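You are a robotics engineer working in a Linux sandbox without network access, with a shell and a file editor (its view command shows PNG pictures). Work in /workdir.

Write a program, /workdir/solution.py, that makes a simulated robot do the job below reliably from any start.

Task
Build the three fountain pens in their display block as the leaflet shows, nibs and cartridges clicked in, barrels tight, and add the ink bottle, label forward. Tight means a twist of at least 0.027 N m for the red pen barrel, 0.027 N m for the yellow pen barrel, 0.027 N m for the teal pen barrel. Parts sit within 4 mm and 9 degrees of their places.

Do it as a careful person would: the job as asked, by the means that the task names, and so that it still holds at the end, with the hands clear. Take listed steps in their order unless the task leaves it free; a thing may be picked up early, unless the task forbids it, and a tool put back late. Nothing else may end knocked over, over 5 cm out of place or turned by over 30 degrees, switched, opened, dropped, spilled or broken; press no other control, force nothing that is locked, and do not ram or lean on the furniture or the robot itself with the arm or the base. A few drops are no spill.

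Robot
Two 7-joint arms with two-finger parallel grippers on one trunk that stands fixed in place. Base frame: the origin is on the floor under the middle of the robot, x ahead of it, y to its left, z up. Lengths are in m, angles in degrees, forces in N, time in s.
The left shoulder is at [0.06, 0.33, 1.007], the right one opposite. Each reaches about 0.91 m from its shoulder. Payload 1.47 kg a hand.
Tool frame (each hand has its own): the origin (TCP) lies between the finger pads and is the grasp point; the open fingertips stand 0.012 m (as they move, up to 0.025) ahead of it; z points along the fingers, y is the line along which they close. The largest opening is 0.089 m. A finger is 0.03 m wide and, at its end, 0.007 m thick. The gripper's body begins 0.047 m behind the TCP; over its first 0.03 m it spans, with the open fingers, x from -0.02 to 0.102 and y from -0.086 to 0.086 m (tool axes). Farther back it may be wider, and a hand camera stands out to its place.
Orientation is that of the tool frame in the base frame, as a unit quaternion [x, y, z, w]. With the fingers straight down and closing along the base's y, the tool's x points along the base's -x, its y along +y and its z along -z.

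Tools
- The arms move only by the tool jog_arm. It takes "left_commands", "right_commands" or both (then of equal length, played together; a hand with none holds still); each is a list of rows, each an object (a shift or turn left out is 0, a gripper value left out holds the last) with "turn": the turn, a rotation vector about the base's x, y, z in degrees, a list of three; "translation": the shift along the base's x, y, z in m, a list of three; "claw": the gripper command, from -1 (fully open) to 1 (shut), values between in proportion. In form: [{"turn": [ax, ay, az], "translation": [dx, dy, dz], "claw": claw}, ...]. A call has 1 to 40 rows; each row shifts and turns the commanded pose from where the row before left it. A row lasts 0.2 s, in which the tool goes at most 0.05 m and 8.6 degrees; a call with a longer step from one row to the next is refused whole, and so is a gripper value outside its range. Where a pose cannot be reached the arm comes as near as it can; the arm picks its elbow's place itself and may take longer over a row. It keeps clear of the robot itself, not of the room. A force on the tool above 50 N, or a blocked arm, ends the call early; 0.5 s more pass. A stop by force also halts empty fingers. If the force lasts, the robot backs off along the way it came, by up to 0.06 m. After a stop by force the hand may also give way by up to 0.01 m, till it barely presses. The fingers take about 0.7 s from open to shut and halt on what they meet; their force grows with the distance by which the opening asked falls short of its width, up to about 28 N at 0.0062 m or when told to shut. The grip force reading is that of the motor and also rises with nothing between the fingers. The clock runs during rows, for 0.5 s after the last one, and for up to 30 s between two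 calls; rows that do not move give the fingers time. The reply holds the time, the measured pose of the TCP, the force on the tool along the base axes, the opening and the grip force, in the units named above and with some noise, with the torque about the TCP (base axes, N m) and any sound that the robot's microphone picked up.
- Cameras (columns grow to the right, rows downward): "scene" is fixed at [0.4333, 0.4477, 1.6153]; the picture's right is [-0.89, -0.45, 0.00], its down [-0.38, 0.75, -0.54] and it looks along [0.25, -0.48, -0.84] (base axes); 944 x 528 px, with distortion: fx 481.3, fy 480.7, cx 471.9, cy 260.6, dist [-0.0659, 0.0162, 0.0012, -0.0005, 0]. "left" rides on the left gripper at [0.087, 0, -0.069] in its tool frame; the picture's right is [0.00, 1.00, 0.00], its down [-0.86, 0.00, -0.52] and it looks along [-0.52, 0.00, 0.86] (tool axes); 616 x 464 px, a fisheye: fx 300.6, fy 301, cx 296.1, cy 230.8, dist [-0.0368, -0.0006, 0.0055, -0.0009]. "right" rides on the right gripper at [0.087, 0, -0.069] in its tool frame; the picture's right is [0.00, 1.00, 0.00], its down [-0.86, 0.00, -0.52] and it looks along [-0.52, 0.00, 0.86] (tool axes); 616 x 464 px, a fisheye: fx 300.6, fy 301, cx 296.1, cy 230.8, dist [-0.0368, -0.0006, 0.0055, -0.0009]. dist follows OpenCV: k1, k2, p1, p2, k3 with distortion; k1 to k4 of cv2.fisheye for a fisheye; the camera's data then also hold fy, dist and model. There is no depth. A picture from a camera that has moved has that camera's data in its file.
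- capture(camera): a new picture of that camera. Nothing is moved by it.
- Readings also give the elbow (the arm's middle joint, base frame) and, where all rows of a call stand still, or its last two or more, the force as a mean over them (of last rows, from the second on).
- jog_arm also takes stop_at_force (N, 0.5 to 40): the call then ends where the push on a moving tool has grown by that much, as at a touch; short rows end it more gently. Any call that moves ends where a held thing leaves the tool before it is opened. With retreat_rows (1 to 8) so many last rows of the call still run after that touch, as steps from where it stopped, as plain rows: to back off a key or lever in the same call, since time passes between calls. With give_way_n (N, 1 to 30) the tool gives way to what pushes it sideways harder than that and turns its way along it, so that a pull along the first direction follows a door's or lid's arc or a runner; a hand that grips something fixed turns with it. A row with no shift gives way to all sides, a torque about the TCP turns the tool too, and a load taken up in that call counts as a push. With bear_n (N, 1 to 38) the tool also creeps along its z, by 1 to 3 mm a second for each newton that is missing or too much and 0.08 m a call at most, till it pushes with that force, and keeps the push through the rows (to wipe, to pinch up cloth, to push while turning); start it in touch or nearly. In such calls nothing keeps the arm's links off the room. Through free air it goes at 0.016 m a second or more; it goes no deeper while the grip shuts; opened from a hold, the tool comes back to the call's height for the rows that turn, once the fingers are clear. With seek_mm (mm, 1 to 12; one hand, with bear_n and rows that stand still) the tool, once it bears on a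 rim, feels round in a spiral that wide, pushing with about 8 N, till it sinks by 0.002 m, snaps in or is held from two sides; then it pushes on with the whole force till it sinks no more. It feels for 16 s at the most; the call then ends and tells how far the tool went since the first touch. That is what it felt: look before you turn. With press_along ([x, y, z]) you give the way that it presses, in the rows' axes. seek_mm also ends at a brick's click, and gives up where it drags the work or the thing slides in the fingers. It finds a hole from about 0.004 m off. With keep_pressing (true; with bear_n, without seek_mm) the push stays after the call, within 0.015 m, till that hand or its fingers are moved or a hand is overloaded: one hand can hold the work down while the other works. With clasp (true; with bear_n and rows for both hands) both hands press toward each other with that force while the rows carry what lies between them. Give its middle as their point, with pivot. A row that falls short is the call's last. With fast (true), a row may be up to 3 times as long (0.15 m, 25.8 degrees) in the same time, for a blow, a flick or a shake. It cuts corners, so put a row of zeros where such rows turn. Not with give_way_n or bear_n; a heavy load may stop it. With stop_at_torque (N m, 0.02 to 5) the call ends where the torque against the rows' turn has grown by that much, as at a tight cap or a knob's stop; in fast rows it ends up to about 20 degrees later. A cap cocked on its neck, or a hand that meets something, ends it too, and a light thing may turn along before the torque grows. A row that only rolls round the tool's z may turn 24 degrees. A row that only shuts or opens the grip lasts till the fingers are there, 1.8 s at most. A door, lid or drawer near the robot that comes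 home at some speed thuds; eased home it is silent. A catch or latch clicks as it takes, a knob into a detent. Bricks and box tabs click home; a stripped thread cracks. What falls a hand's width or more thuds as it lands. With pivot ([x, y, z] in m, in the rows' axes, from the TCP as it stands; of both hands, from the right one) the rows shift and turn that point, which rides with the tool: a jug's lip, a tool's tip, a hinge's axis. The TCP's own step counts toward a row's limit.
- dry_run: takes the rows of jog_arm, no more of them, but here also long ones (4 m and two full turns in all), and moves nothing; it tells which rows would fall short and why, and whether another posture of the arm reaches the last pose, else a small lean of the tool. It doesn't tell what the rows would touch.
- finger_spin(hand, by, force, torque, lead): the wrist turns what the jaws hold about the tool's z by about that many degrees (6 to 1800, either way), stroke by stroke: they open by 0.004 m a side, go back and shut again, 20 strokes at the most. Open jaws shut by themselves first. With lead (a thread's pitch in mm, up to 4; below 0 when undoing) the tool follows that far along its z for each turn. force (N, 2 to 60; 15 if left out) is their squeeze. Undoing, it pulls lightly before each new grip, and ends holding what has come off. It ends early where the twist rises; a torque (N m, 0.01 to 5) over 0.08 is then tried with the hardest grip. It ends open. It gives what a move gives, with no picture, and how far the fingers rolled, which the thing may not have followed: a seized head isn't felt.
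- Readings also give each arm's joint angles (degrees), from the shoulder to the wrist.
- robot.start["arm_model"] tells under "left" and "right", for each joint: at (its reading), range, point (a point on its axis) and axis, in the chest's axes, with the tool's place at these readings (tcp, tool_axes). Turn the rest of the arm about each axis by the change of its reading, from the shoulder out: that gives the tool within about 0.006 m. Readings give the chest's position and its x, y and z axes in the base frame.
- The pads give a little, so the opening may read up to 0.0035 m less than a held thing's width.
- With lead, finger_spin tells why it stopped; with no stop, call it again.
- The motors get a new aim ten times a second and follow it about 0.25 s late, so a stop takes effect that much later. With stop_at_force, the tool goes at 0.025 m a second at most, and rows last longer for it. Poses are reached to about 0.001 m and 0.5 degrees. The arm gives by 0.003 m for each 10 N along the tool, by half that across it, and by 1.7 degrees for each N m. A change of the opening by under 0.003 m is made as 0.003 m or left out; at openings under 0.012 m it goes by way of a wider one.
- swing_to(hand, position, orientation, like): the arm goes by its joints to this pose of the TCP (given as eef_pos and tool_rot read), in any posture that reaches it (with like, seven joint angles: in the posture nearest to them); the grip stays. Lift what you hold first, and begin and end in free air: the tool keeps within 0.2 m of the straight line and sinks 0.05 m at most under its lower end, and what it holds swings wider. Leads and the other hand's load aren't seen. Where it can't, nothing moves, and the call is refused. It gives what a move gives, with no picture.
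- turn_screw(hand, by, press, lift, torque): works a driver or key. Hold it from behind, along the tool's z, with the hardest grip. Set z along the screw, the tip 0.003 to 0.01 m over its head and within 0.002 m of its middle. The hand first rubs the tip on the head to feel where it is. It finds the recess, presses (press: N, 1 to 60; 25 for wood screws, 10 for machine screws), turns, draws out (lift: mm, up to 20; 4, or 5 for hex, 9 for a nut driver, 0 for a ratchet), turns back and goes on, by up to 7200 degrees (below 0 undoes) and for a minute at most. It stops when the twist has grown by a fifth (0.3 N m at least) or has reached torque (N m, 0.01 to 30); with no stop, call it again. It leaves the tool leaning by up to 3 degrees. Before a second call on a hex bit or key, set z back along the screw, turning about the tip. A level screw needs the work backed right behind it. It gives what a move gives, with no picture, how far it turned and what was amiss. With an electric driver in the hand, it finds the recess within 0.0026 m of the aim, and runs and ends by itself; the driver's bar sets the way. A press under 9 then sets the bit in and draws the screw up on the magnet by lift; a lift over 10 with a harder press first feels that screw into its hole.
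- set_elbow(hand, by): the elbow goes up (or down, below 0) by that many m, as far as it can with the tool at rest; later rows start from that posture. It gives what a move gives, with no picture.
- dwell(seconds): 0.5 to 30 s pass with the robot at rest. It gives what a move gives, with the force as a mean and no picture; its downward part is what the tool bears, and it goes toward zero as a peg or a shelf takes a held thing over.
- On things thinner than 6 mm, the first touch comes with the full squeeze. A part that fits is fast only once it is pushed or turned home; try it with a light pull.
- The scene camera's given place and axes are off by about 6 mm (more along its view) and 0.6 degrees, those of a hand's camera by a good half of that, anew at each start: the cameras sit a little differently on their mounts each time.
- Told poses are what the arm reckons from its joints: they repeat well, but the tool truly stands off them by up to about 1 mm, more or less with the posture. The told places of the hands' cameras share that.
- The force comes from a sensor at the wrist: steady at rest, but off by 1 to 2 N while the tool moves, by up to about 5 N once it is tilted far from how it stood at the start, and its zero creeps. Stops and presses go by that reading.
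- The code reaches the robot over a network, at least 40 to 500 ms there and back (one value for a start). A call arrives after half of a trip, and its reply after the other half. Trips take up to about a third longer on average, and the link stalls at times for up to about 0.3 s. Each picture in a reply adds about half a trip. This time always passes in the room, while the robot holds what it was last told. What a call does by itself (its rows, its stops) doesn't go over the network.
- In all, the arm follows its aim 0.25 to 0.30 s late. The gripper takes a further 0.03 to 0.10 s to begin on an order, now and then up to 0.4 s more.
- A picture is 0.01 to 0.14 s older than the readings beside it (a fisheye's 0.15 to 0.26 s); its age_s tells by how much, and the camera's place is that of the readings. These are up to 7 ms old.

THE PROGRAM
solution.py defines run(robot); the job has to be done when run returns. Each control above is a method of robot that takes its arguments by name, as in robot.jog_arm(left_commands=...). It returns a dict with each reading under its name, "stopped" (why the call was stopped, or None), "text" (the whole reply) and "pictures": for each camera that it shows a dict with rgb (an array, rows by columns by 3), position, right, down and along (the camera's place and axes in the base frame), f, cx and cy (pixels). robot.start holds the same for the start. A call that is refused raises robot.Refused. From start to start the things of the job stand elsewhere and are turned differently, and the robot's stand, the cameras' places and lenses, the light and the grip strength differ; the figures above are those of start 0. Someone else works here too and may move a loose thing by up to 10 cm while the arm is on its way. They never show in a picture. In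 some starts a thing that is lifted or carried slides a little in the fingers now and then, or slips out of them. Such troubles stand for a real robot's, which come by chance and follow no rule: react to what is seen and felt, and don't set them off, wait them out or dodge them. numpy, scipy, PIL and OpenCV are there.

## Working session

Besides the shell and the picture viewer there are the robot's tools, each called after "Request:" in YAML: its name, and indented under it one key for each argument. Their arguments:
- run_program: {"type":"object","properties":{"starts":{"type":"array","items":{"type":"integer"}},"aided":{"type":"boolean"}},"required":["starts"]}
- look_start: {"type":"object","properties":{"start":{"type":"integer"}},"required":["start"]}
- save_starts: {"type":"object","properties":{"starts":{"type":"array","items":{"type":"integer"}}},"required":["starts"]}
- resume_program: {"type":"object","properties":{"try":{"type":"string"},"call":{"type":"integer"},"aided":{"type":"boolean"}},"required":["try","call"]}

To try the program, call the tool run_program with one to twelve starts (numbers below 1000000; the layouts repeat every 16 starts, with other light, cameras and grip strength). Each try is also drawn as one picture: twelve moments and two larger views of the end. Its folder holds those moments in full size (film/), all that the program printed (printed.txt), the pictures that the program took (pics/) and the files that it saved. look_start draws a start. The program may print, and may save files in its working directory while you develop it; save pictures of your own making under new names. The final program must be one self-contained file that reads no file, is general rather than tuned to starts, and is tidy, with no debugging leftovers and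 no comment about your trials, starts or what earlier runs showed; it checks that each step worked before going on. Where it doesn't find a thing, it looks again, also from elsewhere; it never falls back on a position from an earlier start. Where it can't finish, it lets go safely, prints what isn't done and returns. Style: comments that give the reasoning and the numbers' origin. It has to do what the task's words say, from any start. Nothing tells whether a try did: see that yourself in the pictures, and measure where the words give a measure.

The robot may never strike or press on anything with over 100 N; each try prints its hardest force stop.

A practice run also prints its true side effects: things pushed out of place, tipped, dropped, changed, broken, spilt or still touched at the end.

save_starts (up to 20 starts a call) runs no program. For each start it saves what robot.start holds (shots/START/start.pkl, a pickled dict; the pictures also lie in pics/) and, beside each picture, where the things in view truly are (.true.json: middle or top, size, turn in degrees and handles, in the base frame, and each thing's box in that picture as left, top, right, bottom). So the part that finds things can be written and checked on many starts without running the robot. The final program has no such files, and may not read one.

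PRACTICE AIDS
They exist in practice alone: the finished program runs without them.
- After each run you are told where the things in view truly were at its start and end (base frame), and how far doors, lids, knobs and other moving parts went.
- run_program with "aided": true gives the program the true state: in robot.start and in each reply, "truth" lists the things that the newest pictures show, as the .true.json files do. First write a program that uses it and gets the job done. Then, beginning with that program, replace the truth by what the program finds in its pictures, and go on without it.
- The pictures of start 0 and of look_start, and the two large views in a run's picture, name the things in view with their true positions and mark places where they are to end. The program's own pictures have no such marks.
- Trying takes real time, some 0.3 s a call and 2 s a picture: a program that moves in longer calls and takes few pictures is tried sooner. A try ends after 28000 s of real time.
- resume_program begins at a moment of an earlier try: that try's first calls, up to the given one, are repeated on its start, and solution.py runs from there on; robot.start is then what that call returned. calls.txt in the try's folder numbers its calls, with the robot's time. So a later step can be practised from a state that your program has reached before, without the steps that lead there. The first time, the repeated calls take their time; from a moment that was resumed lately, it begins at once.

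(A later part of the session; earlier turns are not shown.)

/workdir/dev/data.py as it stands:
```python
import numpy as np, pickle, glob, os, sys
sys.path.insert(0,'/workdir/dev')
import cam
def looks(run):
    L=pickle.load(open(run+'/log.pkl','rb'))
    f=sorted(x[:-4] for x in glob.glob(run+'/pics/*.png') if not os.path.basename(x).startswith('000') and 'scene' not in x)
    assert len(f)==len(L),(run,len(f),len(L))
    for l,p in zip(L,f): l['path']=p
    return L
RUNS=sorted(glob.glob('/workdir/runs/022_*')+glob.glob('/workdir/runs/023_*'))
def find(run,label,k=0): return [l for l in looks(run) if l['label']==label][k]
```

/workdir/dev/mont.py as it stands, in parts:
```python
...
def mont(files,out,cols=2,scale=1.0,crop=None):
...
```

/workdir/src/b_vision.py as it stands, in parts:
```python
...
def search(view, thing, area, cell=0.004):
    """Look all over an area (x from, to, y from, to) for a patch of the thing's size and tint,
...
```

```bash
cd /workdir; cat dev/cam.py | head -40; cat dev/mont.py; ls shots | head -40; grep -h "NOTE screwed" runs/023_start1[0136]/printed.txt | cut -c1-330
```

```text
import numpy as np, json, cv2
from PIL import Image
def load(path):
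    j=json.load(open(path+'.json')); j['rgb']=np.array(Image.open(path+'.png').convert('RGB'))
    for k in ('position','right','down','along','dist'): j[k]=np.array(j[k],float)
    return j
def proj(c,P):
    R=np.array([c['right'],c['down'],c['along']]); q=(np.asarray(P)-c['position'])@R.T
    k=c['dist']
    if c['model']=='fisheye':
        r=np.hypot(q[...,0],q[...,1])+1e-12; t=np.arctan2(r,q[...,2]); t2=t*t
        td=t*(1+t2*(k[0]+t2*(k[1]+t2*(k[2]+t2*k[3]))))
        x=q[...,0]/r*td;y=q[...,1]/r*td
    else:
        a=q[...,0]/q[...,2];b=q[...,1]/q[...,2];r2=a*a+b*b;s=1+r2*(k[0]+r2*(k[1]+r2*k[4]))
        x=a*s+2*k[2]*a*b+k[3]*(r2+2*a*a);y=b*s+k[2]*(r2+2*b*b)+2*k[3]*a*b
    return np.stack([c['f']*x+c['cx'],c['fy']*y+c['cy']],-1)
def plane(c,o,u,v,ur,vr,res):
    U,V=np.meshgrid(np.arange(ur[0],ur[1],res),np.arange(vr[0],vr[1],res))
    P=np.array(o)+U[...,None]*np.array(u)+V[...,None]*np.array(v)
    m=proj(c,P).astype(np.float32)
    return cv2.remap(c['rgb'],m[...,0],m[...,1],cv2.INTER_CUBIC)
def grid(im,ur,vr,res,step=0.01):
    im=im.copy()
    for u in np.arange(np.ceil(ur[0]/step)*step,ur[1],step):
        x=int(round((u-ur[0])/res)); cv2.line(im,(x,0),(x,8),(0,255,0)); cv2.putText(im,str(int(round(u*1000))),(x-8,20),0,0.35,(0,255,0))
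        for v in np.arange(np.ceil(vr[0]/step)*step,vr[1],step):
            y=int(round((v-vr[0])/res)); cv2.circle(im,(x,y),1,(0,255,0),-1)
    for v in np.arange(np.ceil(vr[0]/step)*step,vr[1],step):
        y=int(round((v-vr[0])/res)); cv2.putText(im,str(int(round(v*1000))),(0,y+4),0,0.35,(0,255,0))
    return im
import sys
from PIL import Image, ImageDraw
def mont(files,out,cols=2,scale=1.0,crop=None):
    ims=[Image.open(f).convert('RGB') for f in files]
    if crop: ims=[i.crop(crop) for i in ims]
    ims=[i.resize((int(i.width*scale),int(i.height*scale)),Image.LANCZOS) for i in ims]
    w=max(i.width for i in ims);h=max(i.height for i in ims)
    M=Image.new('RGB',(w*cols,h*((len(ims)+cols-1)//cols)))
    for k,i in enumerate(ims):
        ImageDraw.Draw(i).text((3,3),files[k].split('/')[-1],fill=(255,255,0))
        M.paste(i,((k%cols)*w,(k//cols)*h))
    M.save(out)
if __name__=='__main__':
    out=sys.argv[1];cols=int(sys.argv[2]);scale=float(sys.argv[3]);crop=None if sys.argv[4]=='-' else tuple(map(int,sys.argv[4].split(',')))
    mont(sys.argv[5:],out,cols,scale,crop)
0
1
10
11
12
13
14
15
2
3
4
5
6
7
8
9
NOTE screwed left half 48 grip 11.1 [0.001, -0.0, 0.032, -0.0, -0.008, -0.011, -0.034, 0.02, 0.01, -0.022, 0.022, 0.089] [0.818, 0.898] cap -2.0 nib 2.0 tilt 0 block [0.696, -0.012, 0.756] -97.0
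NOTE screwed left half 48 grip 11.1 [-0.011, -0.021, 0.012, 0.01, 0.011, 0.028, 0.033, -0.001, 0.011, 0.001, -0.01, 0.095] [0.818, 0.898] cap -2.0 nib 0.0 tilt 0 block [0.696, -0.012, 0.756] -97.0
NOTE screwed right half 48 grip 11.1 [-0.061, 0.021, 0.048, -0.001, -0.052, 0.066, 0.01, -0.008, 0.088, 0.003, -0.008, 0.059] [0.818, 0.898] cap -3.0 nib -1.0 tilt 0 block [0.696, -0.012, 0.756] -97.0
NOTE screwed left half 48 grip 10.3 [-0.01, 0.002, 0.021, 0.0, -0.021, 0.032, 0.021, 0.031, -0.018, -0.009, 0.0, 0.088] [0.818, 0.898] cap -3.0 nib 0.0 tilt 0 block [0.749, -0.017, 0.756] -93.0
NOTE screwed left half 48 grip 11.9 [-0.043, -0.02, -0.001, 0.014, 0.001, 0.021, -0.01, 0.0, 0.0, -0.0, -0.03, 0.06] [0.818, 0.898] cap -3.0 nib -4.0 tilt 0 block [0.749, -0.017, 0.756] -93.0
NOTE screwed right half 48 grip 11.0 [0.042, 0.014, 0.001, -0.008, 0.002, 0.034, 0.004, -0.011, 0.02, 0.001, -0.004, 0.048] [0.818, 0.898] cap -4.0 nib -2.0 tilt 0 block [0.749, -0.017, 0.756] -93.0
NOTE screwed left half 48 grip 10.7 [0.011, -0.004, 0.004, 0.013, -0.009, -0.009, 0.011, 0.002, 0.001, -0.01, 0.026, 0.006] [0.818, 0.898] cap 1.0 nib 2.0 tilt 0 block [0.711, -0.015, 0.756] -85.0
NOTE screwed left half 48 grip 9.8 [0.014, -0.008, -0.0, 0.004, 0.003, -0.009, -0.01, -0.031, 0.042, 0.0, 0.002, 0.028] [0.818, 0.898] cap -1.0 nib 1.0 tilt 0 block [0.711, -0.015, 0.756] -85.0
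NOTE screwed right half 48 grip 11.2 [0.011, -0.001, 0.013, 0.015, 0.02, -0.001, -0.02, 0.012, 0.013, -0.001, 0.0, 0.077] [0.818, 0.898] cap -3.0 nib -5.0 tilt 0 block [0.711, -0.015, 0.756] -85.0
NOTE screwed left half 48 grip 12.6 [0.011, -0.021, 0.022, 0.0, -0.01, 0.026, 0.01, 0.022, 0.032, 0.022, 0.052, 0.12] [0.818, 0.898] cap -3.0 nib -4.0 tilt 0 block [0.774, 0.008, 0.756] -94.0
NOTE screwed left half 44 grip 13.0 [0.001, 0.031, 0.003, 0.001, 0.002, 0.001, 0.023, 0.043, -0.009, -0.0, -0.0, 0.023, 0.107] [0.818, 0.898] cap -3.0 nib -4.0 tilt 0 block [0.774, 0.008, 0.756] -94.0
NOTE screwed right half 44 grip 11.4 [0.005, 0.018, 0.001, -0.022, -0.008, 0.045, -0.021, 0.024, -0.009, -0.0, 0.021, -0.008, 0.086] [0.818, 0.898] cap -4.0 nib -4.0 tilt 0 block [0.774, 0.008, 0.756] -94.0
```

```bash
cd /workdir; cat > dev/t6.py <<'E'
from data import *
import re,collections
HOLD={'pen cap':0.046,'nib unit':0.033,'ink cartridge':0.028,'pen barrel':0.048}
S=collections.defaultdict(list)
for r in RUNS:
    txt=open(r+'/printed.txt').read()
    for seg in txt.split('===== ')[1:]:
        n=seg.split('\n')[0];k=n.split(' ',1)[1]
        if k not in HOLD: continue
        seg=seg.split('NOTE end')[0];t=re.search(r'pose \((.*)\)',seg).group(1).split(',')[-1]
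        seg=seg.split('NOTE held')[1]
        z=[round((float(l.split('p [')[1].split(']')[0].split()[2])-HOLD[k])*1000) for l in seg.split('\n') if l.startswith('feel')]
        S[k].append(tuple(z));S[k+' t'].append(int(t))
for k in HOLD: print(k,sorted(S[k+' t']),'\n',collections.Counter(S[k]).most_common())
E
cd dev; python3 t6.py; cd ..; grep -h MOVED runs/02[23]_*/printed.txt | head
```

```text
pen cap [30, 30, 30, 30, 30, 30, 30, 30, 30, 30, 30, 30, 30, 30, 30, 30, 30, 30, 30, 30, 30, 30, 30, 30, 30, 30, 30, 30, 30, 30, 30, 30, 30, 30, 30, 30, 30, 30, 30, 30, 30, 30, 30, 30, 30, 30, 30, 30] 
 [((752,), 9), ((758, 753), 7), ((753,), 5), ((758, 752), 4), ((758, 754), 4), ((757, 754), 2), ((758, 755, 752), 2), ((758, 755), 2), ((758, 758), 1), ((758, 751), 1), ((767, 764, 764, 764, 764, 764, 764, 764), 1), ((757, 753), 1), ((768, 758, 754), 1), ((759, 756), 1), ((767, 758, 753), 1), ((768, 758, 758), 1), ((759, 755), 1), ((759, 754), 1), ((758, 756, 752), 1), ((767, 758, 754), 1), ((767, 752), 1)]
nib unit [30, 30, 30, 30, 30, 30, 30, 30, 30, 30, 30, 30, 30, 30, 30, 30, 30, 30, 30, 30, 30, 30, 30, 30, 30, 30, 30, 30, 30, 30, 30, 30, 30, 30, 30, 30, 30, 30, 30, 30, 30, 30, 30, 30, 30, 30, 30, 30] 
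 [((788,), 30), ((789,), 15), ((790,), 2), ((809, 809, 809, 789), 1)]
ink cartridge [30, 30, 30, 30, 30, 30, 30, 30, 30, 30, 30, 30, 30, 30, 30, 30, 30, 30, 30, 30, 30, 30, 30, 30, 30, 30, 30, 30, 30, 30, 30, 30, 30, 30, 30, 30, 30, 30, 30, 30, 30, 32, 37, 37, 37, 37, 44, 45] 
 [((825,), 27), ((826,), 5), ((824,), 5), ((829, 825), 4), ((829, 829, 829, 825), 2), ((829, 829, 826), 2), ((827,), 1), ((830, 826), 1), ((829, 826), 1)]
pen barrel [30, 30, 30, 30, 30, 30, 30, 30, 30, 30, 30, 30, 30, 30, 30, 30, 30, 30, 30, 30, 30, 30, 30, 30, 30, 30, 30, 30, 30, 30, 30, 30, 30, 30, 30, 30, 30, 30, 30, 30, 32, 34, 38, 38, 38, 39, 45, 46] 
 [((823,), 17), ((822,), 13), ((829, 829, 822), 2), ((829, 823), 2), ((829, 822), 2), ((829, 829, 829, 828, 829, 822), 1), ((829, 830, 829, 830, 829, 829, 823), 1), ((829, 829, 829, 829, 829, 829, 829, 829, 829, 822), 1), ((821,), 1), ((829, 829, 829, 829, 829, 829, 829, 829, 829, 829, 829, 829, 829, 829, 829, 829, 829, 829, 829, 829, 829, 829, 829, 829, 829, 829), 1), ((830, 830, 830, 830, 830, 830, 830, 830, 830, 830, 830, 830, 823), 1), ((828, 828, 821), 1), ((830, 830, 830, 823), 1), ((830, 823), 1), ((828, 828, 828, 828, 828, 828, 828, 828, 822), 1), ((829, 829, 829, 829, 829, 829, 829, 829, 829, 829, 829, 823), 1), ((829, 829, 829, 829, 829, 829, 829, 829, 829, 829, 829, 829, 829, 829, 829, 829, 829, 823), 1)]
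NOTE MOVED square ink bottle [0.548, -0.064, 0.77] [0.666, -0.032, 0.819] -80.0 -113.0
NOTE MOVED square ink bottle [0.666, -0.032, 0.819] [0.74, -0.062, 0.78] -113.0 -113.0
NOTE MOVED square ink bottle [0.581, -0.23, 0.77] [0.644, -0.109, 0.819] -47.0 -69.0
NOTE MOVED square ink bottle [0.644, -0.109, 0.819] [0.72, -0.08, 0.78] -69.0 -69.0
NOTE MOVED square ink bottle [0.555, -0.118, 0.77] [0.707, -0.108, 0.82] -89.0 -63.0
NOTE MOVED square ink bottle [0.707, -0.108, 0.82] [0.777, -0.073, 0.78] -63.0 -63.0
NOTE MOVED square ink bottle [0.57, -0.24, 0.77] [0.661, -0.069, 0.82] -80.0 -113.0
NOTE MOVED square ink bottle [0.661, -0.069, 0.82] [0.735, -0.1, 0.78] -113.0 -113.0
NOTE MOVED square ink bottle [0.55, -0.202, 0.77] [0.535, -0.244, 0.77] -77.0 -75.0
NOTE MOVED square ink bottle [0.535, -0.244, 0.77] [0.53, -0.26, 0.771] -75.0 -74.0
```

```bash
cd /workdir/dev; python3 - <<'E'
from data import *
from mont import mont
fs=[find(RUNS[k],lab)['path']+'.png' for k,lab in ((1,'pick square ink bottle'),(4,'done square ink bottle'),(5,'place red pen barrel'),(6,'place red nib unit'),(7,'place red ink cartridge'),(8,'place yellow pen cap'))]
mont(fs,'/workdir/pics/m.png',3,0.8)
E
```

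```text
(no output)
```

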